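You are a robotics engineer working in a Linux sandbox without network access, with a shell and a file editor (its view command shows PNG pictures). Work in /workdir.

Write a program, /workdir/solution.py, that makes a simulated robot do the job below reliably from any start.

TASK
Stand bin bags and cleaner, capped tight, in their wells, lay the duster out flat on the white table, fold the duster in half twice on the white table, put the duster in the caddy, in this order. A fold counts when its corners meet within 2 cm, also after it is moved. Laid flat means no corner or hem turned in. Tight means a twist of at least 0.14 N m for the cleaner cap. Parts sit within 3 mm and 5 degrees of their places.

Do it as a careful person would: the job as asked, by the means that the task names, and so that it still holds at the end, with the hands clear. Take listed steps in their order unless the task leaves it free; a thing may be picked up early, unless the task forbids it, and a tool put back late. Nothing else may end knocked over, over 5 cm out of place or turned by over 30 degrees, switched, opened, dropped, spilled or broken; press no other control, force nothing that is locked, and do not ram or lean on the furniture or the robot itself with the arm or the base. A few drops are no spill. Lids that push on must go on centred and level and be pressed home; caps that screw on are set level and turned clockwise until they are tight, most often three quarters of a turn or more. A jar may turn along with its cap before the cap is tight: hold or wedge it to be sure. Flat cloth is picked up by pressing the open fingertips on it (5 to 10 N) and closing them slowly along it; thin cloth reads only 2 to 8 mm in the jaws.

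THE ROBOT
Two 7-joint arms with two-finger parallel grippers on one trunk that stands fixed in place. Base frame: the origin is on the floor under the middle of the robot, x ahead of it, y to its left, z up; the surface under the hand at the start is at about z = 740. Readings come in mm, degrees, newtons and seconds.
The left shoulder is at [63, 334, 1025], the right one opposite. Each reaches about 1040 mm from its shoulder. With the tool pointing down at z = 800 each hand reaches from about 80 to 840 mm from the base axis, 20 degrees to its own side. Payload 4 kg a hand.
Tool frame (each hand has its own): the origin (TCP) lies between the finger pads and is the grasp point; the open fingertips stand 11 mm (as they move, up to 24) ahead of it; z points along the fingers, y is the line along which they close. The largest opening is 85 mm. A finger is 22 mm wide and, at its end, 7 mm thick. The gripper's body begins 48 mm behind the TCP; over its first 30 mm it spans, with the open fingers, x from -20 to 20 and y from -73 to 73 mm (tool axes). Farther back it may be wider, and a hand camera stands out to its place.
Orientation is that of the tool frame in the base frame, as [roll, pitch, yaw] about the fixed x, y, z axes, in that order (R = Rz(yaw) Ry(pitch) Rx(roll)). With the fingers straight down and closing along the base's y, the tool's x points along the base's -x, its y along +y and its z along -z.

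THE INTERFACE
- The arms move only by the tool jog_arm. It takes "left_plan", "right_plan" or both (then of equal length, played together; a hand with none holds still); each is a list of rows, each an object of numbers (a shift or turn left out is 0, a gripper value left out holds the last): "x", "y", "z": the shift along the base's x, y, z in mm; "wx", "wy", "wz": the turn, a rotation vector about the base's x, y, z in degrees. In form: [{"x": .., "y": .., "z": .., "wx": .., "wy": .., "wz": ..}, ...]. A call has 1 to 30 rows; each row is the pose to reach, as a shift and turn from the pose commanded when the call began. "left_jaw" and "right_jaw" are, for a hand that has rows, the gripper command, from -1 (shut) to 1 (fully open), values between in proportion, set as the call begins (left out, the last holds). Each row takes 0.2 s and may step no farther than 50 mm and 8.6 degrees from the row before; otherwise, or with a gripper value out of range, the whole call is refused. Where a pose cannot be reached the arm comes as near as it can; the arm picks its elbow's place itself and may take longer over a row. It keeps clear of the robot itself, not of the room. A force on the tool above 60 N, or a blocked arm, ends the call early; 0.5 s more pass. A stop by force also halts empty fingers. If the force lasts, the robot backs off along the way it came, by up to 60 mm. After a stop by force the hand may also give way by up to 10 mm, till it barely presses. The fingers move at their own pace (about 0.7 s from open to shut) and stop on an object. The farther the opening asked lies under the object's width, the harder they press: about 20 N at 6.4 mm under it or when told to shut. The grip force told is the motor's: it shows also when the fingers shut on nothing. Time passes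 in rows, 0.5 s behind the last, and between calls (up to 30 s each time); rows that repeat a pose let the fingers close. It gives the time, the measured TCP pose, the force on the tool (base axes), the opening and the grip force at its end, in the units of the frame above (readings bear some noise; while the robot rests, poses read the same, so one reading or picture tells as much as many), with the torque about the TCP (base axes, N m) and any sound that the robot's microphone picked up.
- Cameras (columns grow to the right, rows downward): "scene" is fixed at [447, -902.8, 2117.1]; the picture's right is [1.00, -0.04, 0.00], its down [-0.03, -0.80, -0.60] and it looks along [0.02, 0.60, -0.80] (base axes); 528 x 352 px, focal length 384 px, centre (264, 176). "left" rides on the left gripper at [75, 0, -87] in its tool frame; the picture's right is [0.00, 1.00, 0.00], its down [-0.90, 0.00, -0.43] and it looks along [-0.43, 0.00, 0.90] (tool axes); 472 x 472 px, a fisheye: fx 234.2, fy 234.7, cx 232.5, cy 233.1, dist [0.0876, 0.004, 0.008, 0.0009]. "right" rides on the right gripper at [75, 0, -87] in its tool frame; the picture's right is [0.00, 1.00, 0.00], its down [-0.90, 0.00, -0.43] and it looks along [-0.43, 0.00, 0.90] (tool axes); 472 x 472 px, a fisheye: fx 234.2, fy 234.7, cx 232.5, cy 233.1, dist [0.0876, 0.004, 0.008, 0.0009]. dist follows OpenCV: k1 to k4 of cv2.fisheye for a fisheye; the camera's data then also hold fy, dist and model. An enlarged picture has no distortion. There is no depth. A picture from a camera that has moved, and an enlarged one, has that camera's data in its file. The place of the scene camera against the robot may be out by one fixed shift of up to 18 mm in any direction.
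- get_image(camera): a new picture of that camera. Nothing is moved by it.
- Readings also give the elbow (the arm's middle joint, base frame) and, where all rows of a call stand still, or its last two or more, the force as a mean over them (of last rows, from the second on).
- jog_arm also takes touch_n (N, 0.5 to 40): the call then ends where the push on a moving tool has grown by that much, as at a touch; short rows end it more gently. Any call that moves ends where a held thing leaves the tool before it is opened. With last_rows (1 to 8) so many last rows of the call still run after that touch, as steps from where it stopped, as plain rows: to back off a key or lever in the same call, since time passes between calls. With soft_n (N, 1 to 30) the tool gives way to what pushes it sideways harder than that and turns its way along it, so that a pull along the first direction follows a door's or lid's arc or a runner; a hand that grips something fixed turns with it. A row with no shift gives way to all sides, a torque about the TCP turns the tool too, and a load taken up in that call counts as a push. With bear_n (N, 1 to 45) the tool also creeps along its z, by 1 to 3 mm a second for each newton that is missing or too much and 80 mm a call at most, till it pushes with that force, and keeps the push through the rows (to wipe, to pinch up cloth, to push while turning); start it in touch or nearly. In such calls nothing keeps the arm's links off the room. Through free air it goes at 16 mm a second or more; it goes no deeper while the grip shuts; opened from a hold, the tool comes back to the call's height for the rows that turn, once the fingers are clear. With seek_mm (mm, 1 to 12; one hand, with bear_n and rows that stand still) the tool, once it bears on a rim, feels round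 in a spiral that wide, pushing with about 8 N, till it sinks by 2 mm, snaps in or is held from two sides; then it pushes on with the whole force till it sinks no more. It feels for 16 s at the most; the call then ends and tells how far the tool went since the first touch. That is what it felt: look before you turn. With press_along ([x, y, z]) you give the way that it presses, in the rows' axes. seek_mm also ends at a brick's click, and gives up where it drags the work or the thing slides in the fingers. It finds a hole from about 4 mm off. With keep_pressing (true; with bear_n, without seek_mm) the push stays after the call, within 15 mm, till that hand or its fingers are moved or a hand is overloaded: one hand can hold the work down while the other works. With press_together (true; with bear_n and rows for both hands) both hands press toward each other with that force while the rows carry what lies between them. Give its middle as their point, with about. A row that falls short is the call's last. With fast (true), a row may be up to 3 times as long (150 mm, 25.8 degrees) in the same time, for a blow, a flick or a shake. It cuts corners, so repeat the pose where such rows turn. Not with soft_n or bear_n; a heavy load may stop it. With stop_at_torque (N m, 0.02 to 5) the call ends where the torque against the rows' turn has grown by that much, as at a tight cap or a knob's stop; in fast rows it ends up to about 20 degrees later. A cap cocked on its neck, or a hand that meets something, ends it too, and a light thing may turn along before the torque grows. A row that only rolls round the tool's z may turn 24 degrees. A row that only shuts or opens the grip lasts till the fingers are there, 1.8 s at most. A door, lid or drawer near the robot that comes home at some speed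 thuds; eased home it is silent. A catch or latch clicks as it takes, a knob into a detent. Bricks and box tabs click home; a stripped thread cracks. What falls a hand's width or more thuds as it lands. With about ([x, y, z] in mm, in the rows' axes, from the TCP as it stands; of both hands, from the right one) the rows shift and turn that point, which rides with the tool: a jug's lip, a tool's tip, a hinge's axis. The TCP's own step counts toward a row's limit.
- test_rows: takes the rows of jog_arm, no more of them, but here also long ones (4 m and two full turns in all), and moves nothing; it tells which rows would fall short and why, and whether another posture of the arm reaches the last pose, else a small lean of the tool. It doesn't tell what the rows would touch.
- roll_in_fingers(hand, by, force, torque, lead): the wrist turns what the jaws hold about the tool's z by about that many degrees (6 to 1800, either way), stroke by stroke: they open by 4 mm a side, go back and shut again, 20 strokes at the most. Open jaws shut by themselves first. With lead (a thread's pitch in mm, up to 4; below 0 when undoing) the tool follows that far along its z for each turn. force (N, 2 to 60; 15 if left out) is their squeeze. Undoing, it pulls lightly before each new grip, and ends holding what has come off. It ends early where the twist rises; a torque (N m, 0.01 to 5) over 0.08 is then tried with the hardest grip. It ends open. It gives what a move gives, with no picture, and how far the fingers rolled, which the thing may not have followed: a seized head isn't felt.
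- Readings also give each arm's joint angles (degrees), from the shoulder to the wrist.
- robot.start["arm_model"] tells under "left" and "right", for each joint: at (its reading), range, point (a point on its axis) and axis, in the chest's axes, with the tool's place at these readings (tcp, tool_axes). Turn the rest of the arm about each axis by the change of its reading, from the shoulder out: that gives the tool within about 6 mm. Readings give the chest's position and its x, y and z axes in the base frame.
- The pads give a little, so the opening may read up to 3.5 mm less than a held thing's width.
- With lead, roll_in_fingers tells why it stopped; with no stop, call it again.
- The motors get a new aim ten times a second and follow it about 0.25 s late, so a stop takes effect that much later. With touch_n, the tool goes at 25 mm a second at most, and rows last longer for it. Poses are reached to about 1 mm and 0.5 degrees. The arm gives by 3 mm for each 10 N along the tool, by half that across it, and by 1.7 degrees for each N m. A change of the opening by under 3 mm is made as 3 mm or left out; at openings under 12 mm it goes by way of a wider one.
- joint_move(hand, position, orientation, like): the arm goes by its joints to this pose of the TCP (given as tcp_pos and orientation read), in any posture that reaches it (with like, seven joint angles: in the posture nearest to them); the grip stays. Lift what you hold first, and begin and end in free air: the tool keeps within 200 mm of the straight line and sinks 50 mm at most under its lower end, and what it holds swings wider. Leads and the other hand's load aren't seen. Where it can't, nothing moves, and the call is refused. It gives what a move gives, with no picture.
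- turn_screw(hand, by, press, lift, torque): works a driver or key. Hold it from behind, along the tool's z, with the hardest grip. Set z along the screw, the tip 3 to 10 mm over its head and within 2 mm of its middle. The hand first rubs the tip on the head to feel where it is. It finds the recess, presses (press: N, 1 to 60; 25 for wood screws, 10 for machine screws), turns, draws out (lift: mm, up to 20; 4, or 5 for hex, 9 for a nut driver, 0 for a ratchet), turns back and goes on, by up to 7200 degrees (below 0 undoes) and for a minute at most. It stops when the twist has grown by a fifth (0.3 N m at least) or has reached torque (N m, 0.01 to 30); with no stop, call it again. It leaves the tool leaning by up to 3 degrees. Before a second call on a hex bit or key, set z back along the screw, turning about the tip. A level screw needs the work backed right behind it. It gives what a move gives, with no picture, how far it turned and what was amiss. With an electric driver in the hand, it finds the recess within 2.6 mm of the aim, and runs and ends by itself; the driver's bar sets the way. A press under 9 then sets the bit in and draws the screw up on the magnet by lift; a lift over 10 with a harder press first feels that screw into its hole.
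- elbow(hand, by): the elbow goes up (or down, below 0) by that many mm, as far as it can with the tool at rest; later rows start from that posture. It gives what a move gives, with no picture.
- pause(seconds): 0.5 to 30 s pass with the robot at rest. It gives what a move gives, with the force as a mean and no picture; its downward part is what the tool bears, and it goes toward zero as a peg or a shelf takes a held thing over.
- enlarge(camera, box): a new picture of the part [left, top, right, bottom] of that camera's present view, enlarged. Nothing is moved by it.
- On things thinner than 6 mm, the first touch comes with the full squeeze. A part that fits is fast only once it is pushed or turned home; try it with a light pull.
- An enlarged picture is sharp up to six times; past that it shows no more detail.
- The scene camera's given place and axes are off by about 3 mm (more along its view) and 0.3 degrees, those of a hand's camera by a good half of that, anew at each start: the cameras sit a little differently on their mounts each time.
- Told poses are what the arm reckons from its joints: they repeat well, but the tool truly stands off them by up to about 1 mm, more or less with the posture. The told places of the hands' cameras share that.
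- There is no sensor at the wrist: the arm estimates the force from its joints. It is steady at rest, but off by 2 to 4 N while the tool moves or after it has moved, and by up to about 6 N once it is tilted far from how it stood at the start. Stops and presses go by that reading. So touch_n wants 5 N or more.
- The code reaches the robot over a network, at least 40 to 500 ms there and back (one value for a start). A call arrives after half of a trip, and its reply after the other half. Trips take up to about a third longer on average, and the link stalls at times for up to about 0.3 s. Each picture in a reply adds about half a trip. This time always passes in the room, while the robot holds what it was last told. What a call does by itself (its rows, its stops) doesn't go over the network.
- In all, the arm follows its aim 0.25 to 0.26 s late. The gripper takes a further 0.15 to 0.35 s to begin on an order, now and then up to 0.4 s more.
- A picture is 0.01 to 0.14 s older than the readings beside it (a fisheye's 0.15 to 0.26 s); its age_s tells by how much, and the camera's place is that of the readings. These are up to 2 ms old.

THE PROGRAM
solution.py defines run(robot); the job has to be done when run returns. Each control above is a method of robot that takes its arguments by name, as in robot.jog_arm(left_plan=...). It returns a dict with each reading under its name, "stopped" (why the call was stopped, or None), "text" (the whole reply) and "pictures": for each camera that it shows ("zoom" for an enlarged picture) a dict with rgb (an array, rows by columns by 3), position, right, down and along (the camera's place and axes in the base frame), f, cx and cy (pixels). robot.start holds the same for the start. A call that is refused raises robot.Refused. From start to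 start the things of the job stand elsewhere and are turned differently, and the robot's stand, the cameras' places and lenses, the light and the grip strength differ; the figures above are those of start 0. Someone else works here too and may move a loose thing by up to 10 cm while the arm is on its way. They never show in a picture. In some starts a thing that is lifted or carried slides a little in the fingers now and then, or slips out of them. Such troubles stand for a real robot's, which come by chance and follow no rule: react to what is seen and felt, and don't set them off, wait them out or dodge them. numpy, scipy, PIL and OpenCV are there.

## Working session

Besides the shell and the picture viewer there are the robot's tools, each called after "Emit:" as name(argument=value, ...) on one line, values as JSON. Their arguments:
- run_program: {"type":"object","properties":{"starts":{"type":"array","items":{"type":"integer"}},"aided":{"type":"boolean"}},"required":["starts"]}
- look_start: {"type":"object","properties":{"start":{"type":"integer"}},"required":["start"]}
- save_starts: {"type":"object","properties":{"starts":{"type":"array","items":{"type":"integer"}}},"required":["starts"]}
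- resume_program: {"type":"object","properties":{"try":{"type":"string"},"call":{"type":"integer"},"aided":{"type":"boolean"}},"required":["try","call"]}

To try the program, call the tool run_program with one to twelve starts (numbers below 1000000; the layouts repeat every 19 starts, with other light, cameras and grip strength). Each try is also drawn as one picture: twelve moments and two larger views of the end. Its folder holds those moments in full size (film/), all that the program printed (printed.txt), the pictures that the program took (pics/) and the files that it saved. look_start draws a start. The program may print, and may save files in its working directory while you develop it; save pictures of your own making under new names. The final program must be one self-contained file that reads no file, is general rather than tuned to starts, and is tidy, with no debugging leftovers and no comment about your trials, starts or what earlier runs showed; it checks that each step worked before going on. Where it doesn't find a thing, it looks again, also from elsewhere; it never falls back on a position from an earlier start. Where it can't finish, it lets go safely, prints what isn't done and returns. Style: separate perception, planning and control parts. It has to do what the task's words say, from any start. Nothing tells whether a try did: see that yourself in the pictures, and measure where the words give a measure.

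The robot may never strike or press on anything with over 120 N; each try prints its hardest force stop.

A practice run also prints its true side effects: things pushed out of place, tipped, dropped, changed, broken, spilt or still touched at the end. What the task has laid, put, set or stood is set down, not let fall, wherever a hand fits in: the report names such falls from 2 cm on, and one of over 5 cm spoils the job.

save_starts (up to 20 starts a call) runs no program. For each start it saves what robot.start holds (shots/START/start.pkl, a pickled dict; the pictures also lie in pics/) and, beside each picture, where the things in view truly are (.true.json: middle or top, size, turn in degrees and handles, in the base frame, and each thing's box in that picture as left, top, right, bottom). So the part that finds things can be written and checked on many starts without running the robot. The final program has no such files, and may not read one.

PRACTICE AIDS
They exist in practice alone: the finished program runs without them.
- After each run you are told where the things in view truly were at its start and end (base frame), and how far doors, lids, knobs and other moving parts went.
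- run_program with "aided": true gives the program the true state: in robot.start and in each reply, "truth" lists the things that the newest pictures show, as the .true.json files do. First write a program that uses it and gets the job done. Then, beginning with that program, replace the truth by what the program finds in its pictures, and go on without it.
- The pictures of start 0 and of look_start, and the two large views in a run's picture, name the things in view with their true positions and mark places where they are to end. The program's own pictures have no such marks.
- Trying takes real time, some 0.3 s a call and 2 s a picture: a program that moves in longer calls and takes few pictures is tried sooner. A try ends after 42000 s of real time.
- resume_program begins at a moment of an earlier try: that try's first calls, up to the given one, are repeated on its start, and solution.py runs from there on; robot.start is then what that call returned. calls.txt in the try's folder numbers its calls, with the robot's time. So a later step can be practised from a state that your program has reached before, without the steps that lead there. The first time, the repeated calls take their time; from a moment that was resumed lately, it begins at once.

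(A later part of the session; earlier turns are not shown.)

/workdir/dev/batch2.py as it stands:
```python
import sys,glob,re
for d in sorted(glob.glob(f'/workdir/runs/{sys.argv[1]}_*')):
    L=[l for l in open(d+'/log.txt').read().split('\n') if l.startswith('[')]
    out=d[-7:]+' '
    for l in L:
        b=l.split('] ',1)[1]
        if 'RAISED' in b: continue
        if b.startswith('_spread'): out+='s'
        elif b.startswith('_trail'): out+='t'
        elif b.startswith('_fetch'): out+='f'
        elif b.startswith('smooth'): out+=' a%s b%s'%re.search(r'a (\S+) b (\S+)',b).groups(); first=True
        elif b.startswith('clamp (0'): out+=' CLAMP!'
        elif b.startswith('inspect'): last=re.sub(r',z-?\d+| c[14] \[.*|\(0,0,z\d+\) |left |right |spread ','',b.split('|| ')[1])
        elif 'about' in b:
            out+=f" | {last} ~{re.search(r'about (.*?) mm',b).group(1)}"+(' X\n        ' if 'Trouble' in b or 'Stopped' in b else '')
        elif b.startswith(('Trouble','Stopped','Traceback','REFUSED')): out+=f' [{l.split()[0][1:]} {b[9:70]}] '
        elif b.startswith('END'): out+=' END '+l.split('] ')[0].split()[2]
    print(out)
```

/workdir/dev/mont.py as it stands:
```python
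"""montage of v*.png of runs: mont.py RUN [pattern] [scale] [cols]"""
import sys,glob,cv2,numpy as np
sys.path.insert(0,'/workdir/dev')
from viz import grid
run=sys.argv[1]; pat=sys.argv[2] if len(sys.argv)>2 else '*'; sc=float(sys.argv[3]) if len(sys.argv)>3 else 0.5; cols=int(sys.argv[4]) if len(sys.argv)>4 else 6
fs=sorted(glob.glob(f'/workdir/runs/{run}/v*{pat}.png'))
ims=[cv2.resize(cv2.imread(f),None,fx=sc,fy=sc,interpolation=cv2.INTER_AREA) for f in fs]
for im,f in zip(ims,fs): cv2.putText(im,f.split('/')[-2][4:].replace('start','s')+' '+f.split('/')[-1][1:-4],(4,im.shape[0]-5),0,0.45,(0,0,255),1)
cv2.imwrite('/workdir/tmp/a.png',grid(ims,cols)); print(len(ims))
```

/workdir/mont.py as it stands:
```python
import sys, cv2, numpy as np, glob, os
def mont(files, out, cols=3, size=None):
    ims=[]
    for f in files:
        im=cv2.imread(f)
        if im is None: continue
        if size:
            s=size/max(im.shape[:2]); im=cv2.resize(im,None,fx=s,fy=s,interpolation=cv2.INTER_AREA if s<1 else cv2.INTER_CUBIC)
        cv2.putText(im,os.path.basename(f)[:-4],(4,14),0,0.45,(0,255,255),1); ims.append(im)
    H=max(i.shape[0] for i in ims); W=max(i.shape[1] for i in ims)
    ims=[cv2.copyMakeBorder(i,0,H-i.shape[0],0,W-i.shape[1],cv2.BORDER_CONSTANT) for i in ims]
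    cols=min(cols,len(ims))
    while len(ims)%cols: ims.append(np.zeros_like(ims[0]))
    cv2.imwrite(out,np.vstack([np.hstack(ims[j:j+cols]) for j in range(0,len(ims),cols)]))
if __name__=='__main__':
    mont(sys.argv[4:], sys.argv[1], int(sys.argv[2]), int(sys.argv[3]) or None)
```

Emit:
run_program(starts=[1201,1202,1203,1204,1205,1206,1207,1208,1209,1210,1211,1212], aided=true)

```text
start 1201: the program ran to its end; ended at 2322 s after 1321 calls; force stops 0; side effects: none; picture: runs/092_start1201/film.png
truly, at the start (base frame, mm): cleaner bottle middle [441.0, -301.0, 810.0], turned -83.0 degrees; bin bag roll middle [455.0, -72.0, 800.0], turned -163.0 degrees; cleaner cap middle [479.0, -210.0, 750.0], turned 174.0 degrees; duster middle [691.0, 376.0, 760.0], its own corners [[586.0, 439.0, 751.0], [661.0, 276.0, 745.0], [685.0, 309.0, 791.0], [766.0, 504.0, 743.0]], 33% lying open; white table top [690.0, 40.0, 740.0], turned -90.0 degrees; caddy top [670.0, -230.0, 744.0], turned -90.0 degrees; caddy middle [670.0, -270.0, 762.0], turned -90.0 degrees
truly, at the end (base frame, mm): cleaner bottle middle [720.0, -382.0, 814.0], turned 155.0 degrees; bin bag roll middle [615.0, -382.0, 804.0], turned 78.0 degrees; cleaner cap middle [720.0, -382.0, 881.0], turned 35.0 degrees; duster middle [674.0, -234.0, 760.0], its own corners [[613.0, -171.0, 747.0], [601.0, -167.0, 748.0], [607.0, -158.0, 762.0], [602.0, -178.0, 765.0]], 28% lying open; white table top [690.0, 40.0, 740.0], turned -90.0 degrees; caddy top [670.0, -230.0, 744.0], turned -90.0 degrees; caddy middle [670.0, -270.0, 762.0], turned -90.0 degrees

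start 1202: the program ran to its end; ended at 2867 s after 1468 calls; force stops 0; side effects: none; picture: runs/092_start1202/film.png
truly, at the start (base frame, mm): cleaner bottle middle [438.0, -538.0, 810.0], turned -85.0 degrees; bin bag roll middle [459.0, -314.0, 800.0], turned -133.0 degrees; cleaner cap middle [410.0, -116.0, 750.0], turned -6.0 degrees; duster middle [589.0, 292.0, 761.0], its own corners [[483.0, 233.0, 760.0], [598.0, 205.0, 748.0], [610.0, 256.0, 786.0], [594.0, 445.0, 743.0]], 31% lying open; white table top [640.0, -60.0, 740.0], turned -90.0 degrees; caddy top [620.0, -330.0, 744.0], turned -90.0 degrees; caddy middle [620.0, -370.0, 762.0], turned -90.0 degrees
truly, at the end (base frame, mm): cleaner bottle middle [672.0, -482.0, 814.0], turned 169.0 degrees; bin bag roll middle [566.0, -482.0, 804.0], turned 138.0 degrees; cleaner cap middle [672.0, -482.0, 881.0], turned -141.0 degrees; duster middle [622.0, -334.0, 759.0], its own corners [[557.0, -270.0, 779.0], [562.0, -255.0, 763.0], [561.0, -257.0, 753.0], [560.0, -266.0, 747.0]], 26% lying open; white table top [640.0, -60.0, 740.0], turned -90.0 degrees; caddy top [620.0, -330.0, 744.0], turned -90.0 degrees; caddy middle [620.0, -370.0, 762.0], turned -90.0 degrees

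start 1203: the program ran to its end; ended at 2776 s after 1322 calls; force stops 0; side effects: none; picture: runs/092_start1203/film.png
truly, at the start (base frame, mm): cleaner bottle middle [465.0, -279.0, 810.0], turned -141.0 degrees; bin bag roll middle [503.0, -60.0, 800.0], turned 11.0 degrees; cleaner cap middle [614.0, -504.0, 750.0], turned 117.0 degrees; duster middle [602.0, 275.0, 761.0], its own corners [[485.0, 328.0, 746.0], [567.0, 188.0, 746.0], [575.0, 216.0, 805.0], [674.0, 410.0, 745.0]], 32% lying open; white table top [690.0, 40.0, 740.0], turned -90.0 degrees; caddy top [670.0, -230.0, 744.0], turned -90.0 degrees; caddy middle [670.0, -270.0, 762.0], turned -90.0 degrees
truly, at the end (base frame, mm): cleaner bottle middle [721.0, -381.0, 814.0], turned 103.0 degrees; bin bag roll middle [616.0, -382.0, 804.0], turned -109.0 degrees; cleaner cap middle [721.0, -381.0, 881.0], turned 15.0 degrees; duster middle [671.0, -233.0, 760.0], its own corners [[607.0, -157.0, 770.0], [608.0, -169.0, 778.0], [608.0, -165.0, 748.0], [604.0, -159.0, 758.0]], 26% lying open; white table top [690.0, 40.0, 740.0], turned -90.0 degrees; caddy top [670.0, -230.0, 744.0], turned -90.0 degrees; caddy middle [670.0, -270.0, 762.0], turned -90.0 degrees

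start 1204: the program ran to its end; ended at 2469 s after 1331 calls; force stops 0; side effects: none; picture: runs/092_start1204/film.png
truly, at the start (base frame, mm): cleaner bottle middle [335.0, -418.0, 810.0], turned -114.0 degrees; bin bag roll middle [322.0, -544.0, 800.0], turned -122.0 degrees; cleaner cap middle [288.0, -191.0, 750.0], turned 10.0 degrees; duster middle [534.0, 286.0, 759.0], its own corners [[409.0, 329.0, 746.0], [502.0, 195.0, 746.0], [526.0, 220.0, 791.0], [599.0, 426.0, 743.0]], 33% lying open; white table top [540.0, -60.0, 740.0], turned -90.0 degrees; caddy top [520.0, -330.0, 744.0], turned -90.0 degrees; caddy middle [520.0, -370.0, 762.0], turned -90.0 degrees
truly, at the end (base frame, mm): cleaner bottle middle [570.0, -481.0, 814.0], turned 122.0 degrees; bin bag roll middle [464.0, -482.0, 804.0], turned -166.0 degrees; cleaner cap middle [570.0, -481.0, 881.0], turned -172.0 degrees; duster middle [523.0, -331.0, 761.0], its own corners [[463.0, -256.0, 754.0], [466.0, -257.0, 763.0], [458.0, -270.0, 766.0], [469.0, -265.0, 749.0]], 24% lying open; white table top [540.0, -60.0, 740.0], turned -90.0 degrees; caddy top [520.0, -330.0, 744.0], turned -90.0 degrees; caddy middle [520.0, -370.0, 762.0], turned -90.0 degrees
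truly, parts that move: door lever turns from 0 (shut) to 40 (open) degrees: -0 at the start, -0 to -0 on the way, -0 at the end

start 1205: the program ran to its end; ended at 2208 s after 1198 calls; force stops 0; side effects: none; picture: runs/092_start1205/film.png
truly, at the start (base frame, mm): cleaner bottle middle [283.0, -24.0, 810.0], turned -94.0 degrees; bin bag roll middle [290.0, -178.0, 800.0], turned 156.0 degrees; cleaner cap middle [294.0, -351.0, 750.0], turned 98.0 degrees; duster middle [405.0, 339.0, 761.0], its own corners [[302.0, 273.0, 759.0], [417.0, 252.0, 749.0], [423.0, 303.0, 792.0], [407.0, 491.0, 743.0]], 31% lying open; white table top [490.0, 40.0, 740.0], turned -90.0 degrees; caddy top [470.0, -230.0, 744.0], turned -90.0 degrees; caddy middle [470.0, -270.0, 762.0], turned -90.0 degrees
truly, at the end (base frame, mm): cleaner bottle middle [520.0, -382.0, 814.0], turned 128.0 degrees; bin bag roll middle [415.0, -382.0, 804.0], turned 35.0 degrees; cleaner cap middle [520.0, -382.0, 881.0], turned -56.0 degrees; duster middle [472.0, -230.0, 760.0], its own corners [[410.0, -156.0, 759.0], [404.0, -170.0, 766.0], [405.0, -166.0, 747.0], [403.0, -157.0, 754.0]], 27% lying open; white table top [490.0, 40.0, 740.0], turned -90.0 degrees; caddy top [470.0, -230.0, 744.0], turned -90.0 degrees; caddy middle [470.0, -270.0, 762.0], turned -90.0 degrees; order thirteen bag middle [610.0, -700.0, 868.0], turned -87.0 degrees; rag middle [420.0, -729.0, 752.0], its own corners [[375.0, -664.0, 743.0], [370.0, -676.0, 749.0], [348.0, -681.0, 743.0], [362.0, -669.0, 758.0]], 31% lying open
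truly, parts that move: door lever turns from 0 (shut) to 40 (open) degrees: -0 at the start, -0 to -0 on the way, -0 at the end

start 1206: the program ran to its end; ended at 1922 s after 1111 calls; force stops 0; side effects: none; picture: runs/092_start1206/film.png
truly, at the start (base frame, mm): cleaner bottle middle [403.0, -579.0, 810.0], turned 79.0 degrees; bin bag roll middle [461.0, -120.0, 800.0], turned 59.0 degrees; cleaner cap middle [396.0, -468.0, 750.0], turned 100.0 degrees; duster middle [528.0, 334.0, 760.0], its own corners [[417.0, 393.0, 757.0], [498.0, 238.0, 746.0], [514.0, 267.0, 793.0], [601.0, 467.0, 743.0]], 33% lying open; white table top [590.0, -60.0, 740.0], turned -90.0 degrees; caddy top [570.0, -330.0, 744.0], turned -90.0 degrees; caddy middle [570.0, -370.0, 762.0], turned -90.0 degrees
truly, at the end (base frame, mm): cleaner bottle middle [620.0, -483.0, 814.0], turned -42.0 degrees; bin bag roll middle [515.0, -484.0, 804.0], turned -61.0 degrees; cleaner cap middle [620.0, -483.0, 881.0], turned -52.0 degrees; duster middle [572.0, -333.0, 760.0], its own corners [[509.0, -264.0, 764.0], [512.0, -272.0, 747.0], [513.0, -258.0, 749.0], [510.0, -260.0, 757.0]], 26% lying open; white table top [590.0, -60.0, 740.0], turned -90.0 degrees; caddy top [570.0, -331.0, 744.0], turned -90.0 degrees; caddy middle [570.0, -371.0, 762.0], turned -90.0 degrees

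start 1207: the program ran to its end; ended at 2677 s after 1316 calls; force stops 0; side effects: none; picture: runs/092_start1207/film.png
truly, at the start (base frame, mm): cleaner bottle middle [284.0, -452.0, 810.0], turned 132.0 degrees; bin bag roll middle [322.0, -329.0, 800.0], turned 83.0 degrees; cleaner cap middle [278.0, -383.0, 750.0], turned -91.0 degrees; duster middle [409.0, 298.0, 760.0], its own corners [[290.0, 342.0, 756.0], [389.0, 195.0, 745.0], [408.0, 231.0, 793.0], [471.0, 434.0, 743.0]], 33% lying open; white table top [490.0, -60.0, 740.0], turned -90.0 degrees; caddy top [470.0, -330.0, 744.0], turned -90.0 degrees; caddy middle [470.0, -370.0, 762.0], turned -90.0 degrees; order thirteen bag middle [610.0, -800.0, 868.0], turned -87.0 degrees
truly, at the end (base frame, mm): cleaner bottle middle [521.0, -483.0, 814.0], turned 10.0 degrees; bin bag roll middle [415.0, -482.0, 804.0], turned -8.0 degrees; cleaner cap middle [521.0, -483.0, 881.0], turned 168.0 degrees; duster middle [472.0, -331.0, 761.0], its own corners [[419.0, -258.0, 770.0], [416.0, -264.0, 747.0], [424.0, -249.0, 749.0], [417.0, -251.0, 764.0]], 25% lying open; white table top [490.0, -60.0, 740.0], turned -90.0 degrees; caddy top [470.0, -330.0, 744.0], turned -90.0 degrees; caddy middle [470.0, -370.0, 762.0], turned -90.0 degrees; door lever middle [822.0, 662.0, 1021.0], turned to -0.0 degrees (shut 0.0, open 40.0)
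truly, parts that move: door lever turns from 0 (shut) to 40 (open) degrees: -0 at the start, -0 to -0 on the way, -0 at the end

start 1208: the program ran to its end; ended at 2545 s after 1342 calls; force stops 0; side effects: none; picture: runs/092_start1208/film.png
truly, at the start (base frame, mm): cleaner bottle middle [415.0, -430.0, 810.0], turned -95.0 degrees; bin bag roll middle [433.0, -127.0, 800.0], turned -112.0 degrees; cleaner cap middle [438.0, -348.0, 750.0], turned -4.0 degrees; duster middle [609.0, 323.0, 760.0], its own corners [[480.0, 370.0, 750.0], [571.0, 235.0, 746.0], [595.0, 259.0, 793.0], [688.0, 455.0, 743.0]], 34% lying open; white table top [640.0, -10.0, 740.0], turned -90.0 degrees; caddy top [620.0, -280.0, 744.0], turned -90.0 degrees; caddy middle [620.0, -320.0, 762.0], turned -90.0 degrees
truly, at the end (base frame, mm): cleaner bottle middle [671.0, -432.0, 814.0], turned 140.0 degrees; bin bag roll middle [566.0, -431.0, 804.0], turned 127.0 degrees; cleaner cap middle [671.0, -432.0, 881.0], turned -129.0 degrees; duster middle [625.0, -281.0, 760.0], its own corners [[556.0, -212.0, 752.0], [561.0, -206.0, 755.0], [567.0, -202.0, 766.0], [557.0, -219.0, 770.0]], 26% lying open; white table top [640.0, -10.0, 740.0], turned -90.0 degrees; caddy top [621.0, -280.0, 744.0], turned -90.0 degrees; caddy middle [621.0, -320.0, 762.0], turned -90.0 degrees

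start 1209: the program ran to its end; ended at 3550 s after 1808 calls; force stops 0; side effects: none; picture: runs/092_start1209/film.png
truly, at the start (base frame, mm): cleaner bottle middle [398.0, -343.0, 810.0], turned -108.0 degrees; bin bag roll middle [400.0, -181.0, 800.0], turned -63.0 degrees; cleaner cap middle [348.0, -13.0, 750.0], turned -37.0 degrees; duster middle [587.0, 367.0, 760.0], its own corners [[500.0, 451.0, 756.0], [538.0, 276.0, 745.0], [567.0, 303.0, 794.0], [682.0, 480.0, 743.0]], 34% lying open; white table top [590.0, 90.0, 740.0], turned -90.0 degrees; caddy top [570.0, -180.0, 744.0], turned -90.0 degrees; caddy middle [570.0, -220.0, 762.0], turned -90.0 degrees
truly, at the end (base frame, mm): cleaner bottle middle [620.0, -332.0, 814.0], turned 116.0 degrees; bin bag roll middle [514.0, -333.0, 804.0], turned 177.0 degrees; cleaner cap middle [620.0, -332.0, 881.0], turned 126.0 degrees; duster middle [424.0, 186.0, 749.0], its own corners [[453.0, 163.0, 743.0], [401.0, -17.0, 746.0], [445.0, 192.0, 743.0], [428.0, 393.0, 743.0]], 69% lying open; white table top [590.0, 90.0, 740.0], turned -90.0 degrees; caddy top [570.0, -180.0, 744.0], turned -90.0 degrees; caddy middle [570.0, -220.0, 762.0], turned -90.0 degrees; rag middle [520.0, -679.0, 752.0], its own corners [[475.0, -614.0, 743.0], [470.0, -625.0, 749.0], [448.0, -630.0, 743.0], [462.0, -619.0, 758.0]], 31% lying open; order thirteen bag middle [710.0, -650.0, 868.0], turned -87.0 degrees

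start 1210: the program ran to its end; ended at 2415 s after 1360 calls; force stops 0; side effects: none; picture: runs/092_start1210/film.png
truly, at the start (base frame, mm): cleaner bottle middle [380.0, -536.0, 810.0], turned -110.0 degrees; bin bag roll middle [403.0, -364.0, 800.0], turned -36.0 degrees; cleaner cap middle [392.0, -240.0, 750.0], turned 41.0 degrees; duster middle [546.0, 266.0, 760.0], its own corners [[432.0, 217.0, 758.0], [543.0, 176.0, 748.0], [565.0, 231.0, 774.0], [572.0, 414.0, 743.0]], 32% lying open; white table top [590.0, -60.0, 740.0], turned -90.0 degrees; caddy top [570.0, -330.0, 744.0], turned -90.0 degrees; caddy middle [570.0, -370.0, 762.0], turned -90.0 degrees
truly, at the end (base frame, mm): cleaner bottle middle [621.0, -482.0, 814.0], turned 128.0 degrees; bin bag roll middle [515.0, -481.0, 804.0], turned -126.0 degrees; cleaner cap middle [621.0, -482.0, 881.0], turned -97.0 degrees; duster middle [572.0, -335.0, 762.0], its own corners [[516.0, -258.0, 766.0], [509.0, -272.0, 780.0], [500.0, -272.0, 747.0], [503.0, -267.0, 751.0]], 26% lying open; white table top [590.0, -60.0, 740.0], turned -90.0 degrees; caddy top [570.0, -330.0, 744.0], turned -90.0 degrees; caddy middle [570.0, -370.0, 762.0], turned -90.0 degrees

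start 1211: the program ran to its end; ended at 2246 s after 1207 calls; force stops 0; side effects: none; picture: runs/092_start1211/film.png
truly, at the start (base frame, mm): cleaner bottle middle [392.0, -381.0, 810.0], turned 66.0 degrees; bin bag roll middle [424.0, -174.0, 800.0], turned -152.0 degrees; cleaner cap middle [429.0, -498.0, 750.0], turned -145.0 degrees; duster middle [524.0, 255.0, 761.0], its own corners [[417.0, 196.0, 764.0], [533.0, 168.0, 749.0], [546.0, 228.0, 775.0], [533.0, 406.0, 743.0]], 32% lying open; white table top [640.0, -10.0, 740.0], turned -90.0 degrees; caddy top [620.0, -280.0, 744.0], turned -90.0 degrees; caddy middle [620.0, -320.0, 762.0], turned -90.0 degrees
truly, at the end (base frame, mm): cleaner bottle middle [671.0, -432.0, 814.0], turned -57.0 degrees; bin bag roll middle [565.0, -432.0, 804.0], turned 88.0 degrees; cleaner cap middle [671.0, -432.0, 881.0], turned 107.0 degrees; duster middle [622.0, -282.0, 759.0], its own corners [[562.0, -205.0, 760.0], [562.0, -217.0, 766.0], [559.0, -215.0, 747.0], [555.0, -205.0, 753.0]], 26% lying open; white table top [640.0, -10.0, 740.0], turned -90.0 degrees; caddy top [620.0, -280.0, 744.0], turned -90.0 degrees; caddy middle [620.0, -320.0, 762.0], turned -90.0 degrees

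start 1212: the program ran to its end; ended at 141 s after 84 calls; force stops 0; side effects: none; picture: runs/092_start1212/film.png
truly, at the start (base frame, mm): cleaner bottle middle [534.0, -470.0, 810.0], turned 79.0 degrees; bin bag roll middle [508.0, -242.0, 800.0], turned 61.0 degrees; cleaner cap middle [518.0, -24.0, 750.0], turned -141.0 degrees; duster middle [636.0, 405.0, 761.0], its own corners [[525.0, 452.0, 751.0], [625.0, 305.0, 745.0], [634.0, 338.0, 803.0], [678.0, 548.0, 743.0]], 32% lying open; white table top [690.0, 40.0, 740.0], turned -90.0 degrees; caddy top [670.0, -230.0, 744.0], turned -90.0 degrees; caddy middle [670.0, -270.0, 762.0], turned -90.0 degrees
truly, at the end (base frame, mm): cleaner bottle middle [534.0, -470.0, 810.0], turned 79.0 degrees; bin bag roll middle [617.0, -307.0, 804.0], turned -44.0 degrees; cleaner cap middle [518.0, -24.0, 750.0], turned -141.0 degrees; duster middle [636.0, 405.0, 761.0], its own corners [[525.0, 452.0, 751.0], [625.0, 305.0, 745.0], [634.0, 338.0, 803.0], [678.0, 548.0, 743.0]], 32% lying open; white table top [690.0, 40.0, 740.0], turned -90.0 degrees; caddy top [670.0, -230.0, 744.0], turned -90.0 degrees; caddy middle [670.0, -270.0, 762.0], turned -90.0 degrees
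```

```bash
cd /workdir && python3 dev/batch2.py 092; python3 dev/flips2.py 092; grep -h "measure_left_edge\|match_cameras" runs/092_*/log.txt | cut -c1-150 | awk '!s[$5 $6 $7 $8]++'
```

```text
art1201  [76 the fingers did not close on the cleaner cap.] tttsss a15 b20 | (-4,-5) (4,-6) ~11 | (4,-6) (-2,-14) (3,-4) 14 top 35 ~13 | (4,10) (11,14) (2,1) 18 top 44 ~18 X
        fttt [621 the duster is not between the fingers.] ttttss a18 b20 | (2,-9) (3,-8) ~13 | (3,-9) (6,-9) (4,-7) 11 top 33 ~15 | (-2,12) (-8,10) (-9,1) 13 top 45 ~13 X
        fttttttsss a22 b28 | (4,-4) (15,-7) ~6 | (16,-5) (14,-16) (18,3) 21 top 38 ~22 | (-12,4) (-6,13) (-11,-7) 21 top 48 ~23 X
         [1321 since enough. Not done: lay the duster out, fold it twice and]  END r=4421
art1202 tttss a17 b24 | (1,-4) (9,-3) ~5 | (10,-3) (5,-13) (7,3) 16 top 35 ~18 | (-8,7) (0,14) (-4,-3) 17 top 36 ~20 X
        ftttss a20 b27 | (11,-7) (3,-6) ~15 | (3,-7) (2,-17) (-6,-8) 17 top 38 ~19 | (-4,10) (-3,12) (-1,-2) 14 top 39 ~15 X
        ftttttttttttttttttss a15 b21 | (5,-7) (2,-7) ~7 | (2,-7) (-2,-15) (-1,-4) 15 top 34 ~15 | (1,9) (2,11) (-3,-4) 16 top 43 ~20 X
         [1468 since enough. Not done: lay the duster out, fold it twice and]  END r=5019
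art1203  [77 the fingers did not close on the cleaner cap.] ttsss a16 b24 | (5,-7) (1,-10) ~11 | (2,-10) (0,-13) (-4,-10) 13 top 36 ~16 | (-1,12) (2,11) (0,2) 12 top 45 ~12 X
        ftttttssssss a21 b26 | (0,-10) (-8,-7) ~8 | (-7,-7) (-7,-15) (-3,-8) 17 top 36 ~12 | (6,7) (13,13) (9,0) 18 top 51 ~23 X
        ftttttsss a21 b26 | (8,-8) (3,-10) ~11 | (3,-9) (1,-15) (-1,-5) 15 top 40 ~16 | (-4,6) (-1,8) (0,-4) 12 top 40 ~13 X
         [1322 since enough. Not done: lay the duster out, fold it twice and]  END r=5057
art1204 ttsss a24 b20 | (3,-1) (8,-1) ~3 | (8,-2) (8,-11) (10,11) 22 top 37 ~24 | (-14,3) (-12,9) (-16,-11) 20 top 49 ~24 X
        fttss a19 b25 | (5,-6) (4,-6) ~7 | (4,-7) (3,-9) (2,-7) 9 top 36 ~10 | (-8,7) (-6,5) (-5,0) 11 top 42 ~6 X
        fttttttttttttttss a27 b25 | (-3,-4) (6,-5) ~6 | (6,-5) (3,-7) (7,6) 14 top 36 ~14 | (-6,9) (-3,8) (-11,-5) 15 top 48 ~16 X
         [1331 since enough. Not done: lay the duster out, fold it twice and]  END r=4522
art1205 tttttttsss a26 b21 | (-3,-8) (-3,-7) ~9 | (-2,-7) (-2,-14) (-1,-9) 14 top 37 ~15 | (6,10) (5,14) (-1,3) 15 top 43 ~16 X
        fttss a19 b28 | (4,-12) (0,-14) ~15 | (0,-14) (0,-8) (-2,-9) 14 top 34 ~14 | (1,15) (-6,1) (-4,-2) 18 top 45 ~19 X
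        ftttttss a22 b25 | (4,-9) (3,-9) ~9 | (4,-8) (-1,-13) (3,1) 15 top 32 ~18 | (-2,9) (5,10) (-1,-4) 15 top 43 ~15 X
         [1198 since enough. Not done: lay the duster out, fold it twice and]  END r=4027
art1206 tttss a18 b25 | (-4,-5) (-6,-6) ~6 | (-5,-7) (-7,-19) (-2,-13) 20 top 37 ~14 | (7,5) (12,13) (5,3) 18 top 40 ~17 X
        ftsstss a19 b24 | (0,-8) (-4,-9) ~9 | (-3,-8) (-6,-14) (2,3) 19 top 36 ~22 | (3,9) (10,14) (-1,-6) 23 top 46 ~23 X
        ftt [871 the duster is not between the fingers.] tsss a20 b21 | (-1,-12) (-5,-7) ~8 | (-3,-9) (-2,-11) (-2,-12) 12 top 33 ~14 | (1,14) (-2,12) (-3,8) 14 top 43 ~13 X
         [1111 since enough. Not done: lay the duster out, fold it twice and]  END r=3678
art1207 ttssss a22 b31 | (6,-7) (3,-9) ~8 | (4,-10) (0,-12) (4,4) 16 top 37 ~21 | (-7,8) (-5,8) (-10,-10) 19 top 43 ~22 X
        fttttss a28 b19 | (1,-4) (10,-3) ~6 | (10,-3) (13,-1) (13,4) 14 top 34 ~6 | (-4,8) (-9,2) (-10,-7) 16 top 43 ~15 X
        ftssstsssttsss a16 b22 | (6,-10) (-1,-12) ~14 | (-1,-13) (0,-14) (-8,-12) 14 top 34 ~15 | (8,15) (1,13) (3,6) 17 top 47 ~13 X
         [1316 since enough. Not done: lay the duster out, fold it twice and]  END r=5162
art1208 tts a18 b25 | (6,-8) (3,-6) ~11 | (3,-9) (2,-11) (0,-9) 11 top 35 ~14 | (-2,14) (-7,9) (-7,3) 14 top 42 ~12 X
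        ftttttttttttttss a20 b22 | (4,-9) (2,-8) ~12 | (2,-9) (2,-11) (-1,-9) 11 top 37 ~14 | (-5,12) (-8,11) (-4,6) 14 top 42 ~8 X
        fttttssss a27 b20 | (-2,-10) (-2,-6) ~6 | (-2,-5) (-6,-11) (3,3) 17 top 37 ~19 | (5,6) (11,10) (1,-7) 20 top 46 ~22 X
         [1342 since enough. Not done: lay the duster out, fold it twice and]  END r=4678
art1209 tttttttttttss a20 b24 | (8,-8) (1,-8) ~9 | (1,-9) (-1,-16) (-6,-13) 16 top 33 ~21 | (1,10) (0,16) (-3,5) 16 top 45 ~16 X
        fttttttttts a20 b24 | (6,-8) (4,-6) ~8 | (5,-6) (0,-13) (-2,-3) 13 top 34 ~14 | (0,8) (5,12) (3,-3) 15 top 44 ~17 X
        fttttstttttttttttttttttt [1806 the duster did not come to lie flat.]  [1808 since enough. Not done: lay the duster out, fold it twice and]  END r=6071
art1210 tttttttttss a16 b23 | (4,-1) (8,-1) ~3 | (8,0) (5,-14) (7,0) 15 top 38 ~16 | (-6,1) (1,10) (-3,-5) 16 top 47 ~19 X
        ftsss a19 b20 | (3,-7) (0,-5) ~7 | (1,-5) (-3,-11) (-3,-8) 11 top 39 ~14 | (-3,5) (0,7) (-4,-3) 11 top 49 ~14 X
        fttsstttttss a17 b18 | (-7,-5) (-3,-4) ~9 | (-1,-3) (-15,-16) (-9,-4) 22 top 41 ~21 | (3,5) (16,14) (9,0) 21 top 51 ~22 X
         [1360 since enough. Not done: lay the duster out, fold it twice and]  END r=4503
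art1211 ttss a18 b25 | (-10,-3) (1,-6) ~13 | (2,-6) (-13,-18) (-3,-8) 22 top 36 ~17 | (-1,4) (15,11) (4,-3) 19 top 46 ~15 X
        ftttsss a18 b26 | (5,-10) (0,-12) ~11 | (1,-11) (-2,-14) (-3,-13) 14 top 29 ~20 | (5,13) (6,12) (5,6) 14 top 45 ~11 X
        ftttttt [940 the duster is not between the fingers.] tssss a22 b26 | (4,-11) (5,-10) ~10 | (5,-10) (-1,-16) (-1,-9) 16 top 31 ~20 | (-4,10) (3,10) (3,-2) 14 top 40 ~14 X
         [1207 since enough. Not done: lay the duster out, fold it twice and]  END r=4039
art1212  [42 the bin bag roll is not between the fingers.]  [81 the bin bag roll was not found on the table.]  [82 since the bin bag roll was not found on the table. Not done: ]  END r=123
1201 looks 2 rightcam FR-3 FL-1 leftcam FR-3 len 303 -2 arc 24 s 6 dc1 4 z4 3 24 z3 32 over +6.0
1201 looks 2 rightcam FR+0 FL-3 leftcam FR-1 len 302 -2 arc 24 s 8 dc1 1 z4 -5 4 z3 19 over +3.5
1201 looks 2 rightcam FR-2 FL-3 leftcam FR-2 len 301 -1 arc 24 s 5 dc1 6 z4 -9 4 z3 11 over +4.0
1202 looks 2 rightcam FR+0 FL-1 leftcam FR-2 len 299 -1 arc 22 s 3 dc1 3 z4 -6 9 z3 13 over +3.5
1202 looks 2 rightcam FR-2 FL-3 leftcam FR-4 len 301 +1 arc 25 s 6 dc1 0 z4 8 13 z3 18 over +9.0
1202 looks 2 rightcam FR-1 FL-2 leftcam FR-3 len 302 +1 arc 24 s 6 dc1 6 z4 1 9 z3 11 over +6.0
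1203 looks 2 rightcam FR+2 FL+0 leftcam FR+0 len 303 -3 arc 22 s 9 dc1 2 z4 1 10 z3 13 over +6.5
1203 looks 2 rightcam FR-2 FL-2 leftcam FR-2 len 303 -3 arc 26 s 8 dc1 3 z4 -15 -1 z3 14 over +8.0
1203 looks 2 rightcam FR+1 FL-3 leftcam FR+0 len 301 -3 arc 27 s 10 dc1 0 z4 -11 0 z3 12 over +5.5
1204 looks 2 rightcam FR-2 FL-1 leftcam FR-2 len 298 +0 arc 24 s 2 dc1 2 z4 -3 7 z3 12 over -1.0
1204 looks 2 rightcam FR-1 FL+0 leftcam FR-2 len 301 +1 arc 24 s 6 dc1 2 z4 10 11 z3 14 over +4.5
1204 looks 2 rightcam FR-1 FL+0 leftcam FR-2 len 301 +1 arc 24 s 5 dc1 2 z4 9 17 z3 26 over -2.0
1205 looks 2 rightcam FR+0 FL-3 leftcam FR-1 len 301 -1 arc 24 s 6 dc1 5 z4 -10 3 z3 35 over +8.0
1205 looks 2 rightcam FR-1 FL-2 leftcam FR-2 len 307 -1 arc 26 s 13 dc1 2 z4 5 14 z3 14 over +1.5
1205 looks 2 rightcam FR+0 FL-3 leftcam FR-1 len 302 -1 arc 25 s 8 dc1 3 z4 -6 3 z3 17 over +2.0
1206 looks 2 rightcam FR-2 FL-2 leftcam FR-2 len 301 -2 arc 27 s 7 dc1 4 z4 -7 8 z3 34 over +12.5
1206 looks 2 rightcam FR-1 FL-1 leftcam FR-2 len 304 -1 arc 24 s 9 dc1 2 z4 -1 8 z3 11 over +1.5
1206 looks 2 rightcam FR-1 FL-4 leftcam FR-2 len 303 -2 arc 22 s 7 dc1 4 z4 -3 7 z3 22 over +7.0
1207 looks 2 rightcam FR+1 FL-1 leftcam FR+1 len 302 -2 arc 26 s 9 dc1 2 z4 -5 7 z3 7 over -1.0
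1207 looks 2 rightcam FR-1 FL+1 leftcam FR+0 len 301 -1 arc 22 s 3 dc1 2 z4 4 11 z3 20 over -3.0
1207 looks 2 rightcam FR+1 FL-2 leftcam FR-1 len 305 -2 arc 26 s 12 dc1 3 z4 -5 12 z3 8 over +6.5
1208 looks 2 rightcam FR-1 FL-2 leftcam FR-3 len 302 +2 arc 22 s 6 dc1 3 z4 7 10 z3 12 over +5.5
1208 looks 2 rightcam FR+0 FL+0 leftcam FR+1 len 304 -2 arc 23 s 9 dc1 3 z4 4 9 z3 19 over +5.5
1208 looks 2 rightcam FR+0 FL-3 leftcam FR-1 len 301 -2 arc 23 s 5 dc1 4 z4 -10 2 z3 8 over +1.5
1209 looks 2 rightcam FR-3 FL-3 leftcam FR-3 len 304 -4 arc 24 s 8 dc1 1 z4 2 17 z3 19 over +10.0
1209 looks 2 rightcam FR-2 FL-2 leftcam FR-3 len 302 +1 arc 21 s 5 dc1 6 z4 0 4 z3 29 over +5.0
1210 looks 2 rightcam FR-3 FL-1 leftcam FR-4 len 298 +1 arc 23 s 0 dc1 5 z4 -6 1 z3 10 over +7.0
1210 looks 2 rightcam FR-2 FL-2 leftcam FR-2 len 302 -2 arc 24 s 5 dc1 3 z4 -8 1 z3 15 over +7.0
1210 looks 2 rightcam FR+0 FL-2 leftcam FR-1 len 299 -1 arc 24 s 4 dc1 3 z4 -14 1 z3 23 over +8.5
1211 looks 2 rightcam FR-1 FL-3 leftcam FR-2 len 299 +1 arc 27 s 6 dc1 2 z4 -11 3 z3 22 over +10.0
1211 looks 2 rightcam FR+0 FL-4 leftcam FR-1 len 303 -2 arc 27 s 11 dc1 2 z4 0 7 z3 9 over +8.0
1211 looks 2 rightcam FR-1 FL-3 leftcam FR-1 len 304 -2 arc 24 s 9 dc1 3 z4 -1 6 z3 16 over +7.5
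mean [ 5.1 -1.7 -1.1  2.9  6.8 24.2 17. ] std [3.6 1.2 1.5 1.5 2.8 1.6 7.5]
(1,) [-0.93  3.59] 3.46
(1, 2) [-1.61 -1.09  1.3 ] 3.16
(1, 3) [-0.89  0.11  3.31] 3.45
(1, 4) [-1.3   0.4   0.28] 3.3
(1, 2, 4) [-1.72 -0.92  0.23 -0.29] 3.11
(1, 2, 3, 4) [-1.67 -0.94  0.35  0.29 -1.62] 3.07
(1, 4, 5) [ -1.25   0.24   0.52 -11.01] 3.22
(1, 2, 3, 4, 5, 6) [ -1.5   -0.87   0.4    0.16   0.61   0.12 -17.37] 2.81
[383 t=651 r=989] measure_left_edge Table(low=array([ 402., -560.]), high=array([982., 640.]))
[383 t=651 r=989] match_cameras {'left': array([1.35726646, 0.40178195, 0.21085559]), 'right': array([1.36075563, 0.29222547, 0.        ])}
[341 t=637 r=901] measure_left_edge Table(low=array([ 350., -661.]), high=array([930., 539.]))
[341 t=637 r=901] match_cameras {'left': array([0.23867205, 0.36523558, 2.88524461]), 'right': array([-3.28556638, -0.33054907,  2.66244741])}
[364 t=738 r=1032] match_cameras {'left': array([ 0.77743648, -2.29533201,  1.23969752]), 'right': array([ 0.54521897,  1.0979498 , -1.74951932])}
[347 t=621 r=970] measure_left_edge Table(low=array([ 250. , -659.5]), high=array([830. , 540.5]))
[347 t=621 r=970] match_cameras {'left': array([-0.74136469, -0.08584278,  2.68994789]), 'right': array([-0.10128235, -1.58432733,  0.        ])}
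[481 t=840 r=1322] measure_left_edge Table(low=array([ 196. , -560.5]), high=array([776. , 639.5]))
[481 t=840 r=1322] match_cameras {'left': array([ 0.35635988, -1.82756918, -3.55950791]), 'right': array([-1.16037748e+00, -2.85016054e-01,  5.3699209
[343 t=554 r=814] measure_left_edge Table(low=array([ 300. , -660.5]), high=array([880. , 539.5]))
[343 t=554 r=814] match_cameras {'left': array([-0.28981418, -1.27225689,  0.73794311]), 'right': array([-1.52087524, -0.30054149, -1.74951666])}
[374 t=732 r=1162] measure_left_edge Table(low=array([ 200., -658.]), high=array([780., 542.]))
[374 t=732 r=1162] match_cameras {'left': array([ 2.05018749,  1.33658882, -0.38663719]), 'right': array([ 0.45543737,  0.73010948, -0.87727709])}
[282 t=515 r=638] measure_left_edge Table(low=array([ 352. , -610.5]), high=array([932. , 589.5]))
[282 t=515 r=638] match_cameras {'left': array([ 0.19193206, -3.82438021,  1.47024453]), 'right': array([ 1.84785963,  1.45801082, -4.33632843])}
[571 t=1096 r=1684] measure_left_edge Table(low=array([ 296., -511.]), high=array([876., 689.]))
[571 t=1096 r=1684] match_cameras {'left': array([-3.02902531,  0.88457353,  1.93568691]), 'right': array([-1.1295683 ,  1.1129197 ,  1.76982322])}
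[519 t=883 r=1433] measure_left_edge Table(low=array([ 298. , -659.5]), high=array([878. , 540.5]))
[519 t=883 r=1433] match_cameras {'left': array([-0.94383089,  0.70986754,  0.46457699]), 'right': array([ 1.15170909,  0.15377559, -2.61675796])}
[302 t=543 r=791] measure_left_edge Table(low=array([ 354., -610.]), high=array([934., 590.]))
[302 t=543 r=791] match_cameras {'left': array([2.34836011, 0.1693631 , 0.83817341]), 'right': array([-1.77210145,  1.04392423,  1.76982322])}
```

```bash
cd /workdir && sed -n 25,48p runs/092_start1212/log.txt | cut -c1-260; ls runs/092_start1212/film | tr '\n' ' '; python3 mont.py tmp/a.png 6 260 $(ls runs/092_start1209/v1[4-8]??_look.png | tail -18)
```

```text
    c42 t=79.0 jog_arm right_jaw=-0.2 |r n=2 p=[615.8,-306.3,903.2] f=[-0.7,1.1,-1.8] tz=0.03 o=33.9 g=0.0 j=[9,40,12,75,-9,65,-86] # [[525,452,751],[625,305,745],[634,338,803],[678,548,743]] open=0.32 top=803
[42 t=79 r=59] Trouble: the bin bag roll is not between the fingers.
    c43 t=80.1 jog_arm  |r n=2 p=[615.8,-306.6,960.4] f=[-0.3,-0.3,-1.0] tz=0.0 o=33.9 g=0.0 j=[9,37,13,70,-8,74,-87] # [[525,452,751],[625,305,745],[634,338,803],[678,548,743]] open=0.32 top=803
    c44 t=84.8 jog_arm right_jaw=1.0 |r n=15 p=[495.1,-479.3,972.3] f=[-2.1,2.1,0.3] tz=0.14 o=85.1 g=0.1 j=[-23,24,-6,90,2,66,17] # [[525,452,751],[625,305,745],[634,338,803],[678,548,743]] open=0.32 top=803
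    c47 t=87.5 jog_arm right_jaw=1.0 |r n=7 p=[495.0,-310.2,973.5] f=[-0.5,-0.1,-1.4] tz=0.23 o=85.1 g=0.1 j=[-4,22,-9,94,4,65,-6] # [[525,452,751],[625,305,745],[634,338,803],[678,548,743]] open=0.32 top=803
    c50 t=90.2 jog_arm right_jaw=1.0 |r n=7 p=[494.8,-139.9,972.7] f=[-0.3,0.7,-2.4] tz=0.25 o=85.1 g=0.0 j=[16,27,-11,86,6,68,-28] # [[525,452,751],[625,305,745],[634,338,803],[678,548,743]] open=0.32 top=803
    c53 t=92.9 jog_arm right_jaw=1.0 |r n=7 p=[494.9,29.9,972.4] f=[-1.0,0.6,-0.5] tz=0.16 o=85.1 g=0.0 j=[33,39,-12,65,8,77,-45] # [[525,452,751],[625,305,745],[634,338,803],[678,548,743]] open=0.32 top=803
    c56 t=99.8 jog_arm right_jaw=1.0 |r n=7 p=[637.2,77.0,966.4] f=[-1.2,0.1,-0.4] tz=0.11 o=85.1 g=0.0 j=[33,60,-10,23,9,92,-37] # [[525,452,751],[625,305,745],[634,338,803],[678,548,743]] open=0.32 top=803
    c59 t=102.7 jog_arm right_jaw=1.0 |r n=8 p=[654.5,-109.6,973.4] f=[-0.9,0.6,-0.4] tz=0.05 o=85.1 g=0.1 j=[17,50,-10,43,8,87,-24] # [[525,452,751],[625,305,745],[634,338,803],[678,548,743]] open=0.32 top=803
    c62 t=105.6 jog_arm right_jaw=1.0 |r n=8 p=[655.2,-310.2,972.7] f=[-0.3,-0.3,-0.3] tz=0.1 o=85.1 g=0.2 j=[-4,43,-12,57,8,80,-7] # [[525,452,751],[625,305,745],[634,338,803],[678,548,743]] open=0.32 top=803
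    c65 t=108.3 jog_arm right_jaw=1.0 |r n=7 p=[654.9,-480.3,973.2] f=[-1.2,-0.7,-0.8] tz=-0.02 o=85.1 g=0.0 j=[-18,46,-11,50,8,84,10] # [[525,452,751],[625,305,745],[634,338,803],[678,548,743]] open=0.32 top=803
    c68 t=117.1 jog_arm right_jaw=1.0 |r n=12 p=[631.2,-103.4,931.4] f=[-0.7,-0.7,-1.6] tz=-0.05 o=85.1 g=0.2 j=[17,48,-11,56,9,77,-26] # [[525,452,751],[625,305,745],[634,338,803],[678,548,743]] open=0.32 top=803
    c70 t=120.8 jog_arm right_jaw=1.0 |r n=12 p=[415.1,-400.4,972.8] f=[0.1,0.7,-0.6] tz=0.16 o=85.1 g=0.1 j=[-18,12,-9,107,2,61,9] # [[525,452,751],[625,305,745],[634,338,803],[678,548,743]] open=0.32 top=803
    c73 t=123.7 jog_arm right_jaw=1.0 |r n=8 p=[414.4,-219.6,972.9] f=[-1.8,0.1,-0.7] tz=0.07 o=85.1 g=0.0 j=[2,14,-19,105,5,61,-23] # [[525,452,751],[625,305,745],[634,338,803],[678,548,743]] open=0.32 top=803
    c76 t=126.4 jog_arm right_jaw=1.0 |r n=7 p=[415.7,-40.1,972.8] f=[-0.3,0.6,-1.2] tz=0.26 o=85.1 g=0.0 j=[25,26,-21,89,10,67,-48] # [[525,452,751],[625,305,745],[634,338,803],[678,548,743]] open=0.32 top=803
    c79 t=129.3 jog_arm right_jaw=1.0 |r n=8 p=[415.0,159.7,973.4] f=[-1.3,0.8,-0.2] tz=0.03 o=85.1 g=0.0 j=[46,46,-20,53,14,83,-62] # [[525,452,751],[625,305,745],[634,338,803],[678,548,743]] open=0.32 top=803
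[81 t=129 r=117] Trouble: the bin bag roll was not found on the table.
    c82 t=136.0 jog_arm  |r n=1 p=[414.9,159.8,959.2] f=[-1.0,-0.2,0.9] tz=-0.04 o=85.1 g=0.2 j=[46,46,-20,55,14,81,-62] # [[525,452,751],[625,305,745],[634,338,803],[678,548,743]] open=0.32 top=803
[82 t=136 r=120] Stopped, since the bin bag roll was not found on the table. Not done: stand the bin bags in their well; cap the cleaner tight; stand the cleaner in its well; lay the duster out, fold it twice and put it in the caddy; see that bin bags and clea
    c83 t=136.9 jog_arm right_jaw=1.0 |r n=1 p=[414.9,160.1,960.8] f=[-1.1,0.2,0.1] tz=0.01 o=85.1 g=0.1 j=[46,46,-20,55,14,81,-62] # [[525,452,751],[625,305,745],[634,338,803],[678,548,743]] open=0.32 top=803
    c84 t=141.3 joint_move hand=right |r n=0 p=[429.5,-400.3,1049.5] f=[-0.2,0.7,-0.1] tz=0.14 o=85.1 g=0.1 j=[-19,10,-9,95,2,75,9] # [[525,452,751],[625,305,745],[634,338,803],[678,548,743]] open=0.32 top=803
[84 t=141 r=123] END (0,0,z11) (100,-147,z5) (109,-114,z63) (153,96,z3) spread 249 top 63 c1 [525. 452.]
00_0s.png 01_15s.png 02_27s.png 03_34s.png 04_46s.png 05_60s.png 06_71s.png 07_85s.png 08_100s.png 09_106s.png 10_124s.png 11_141s.png 
```

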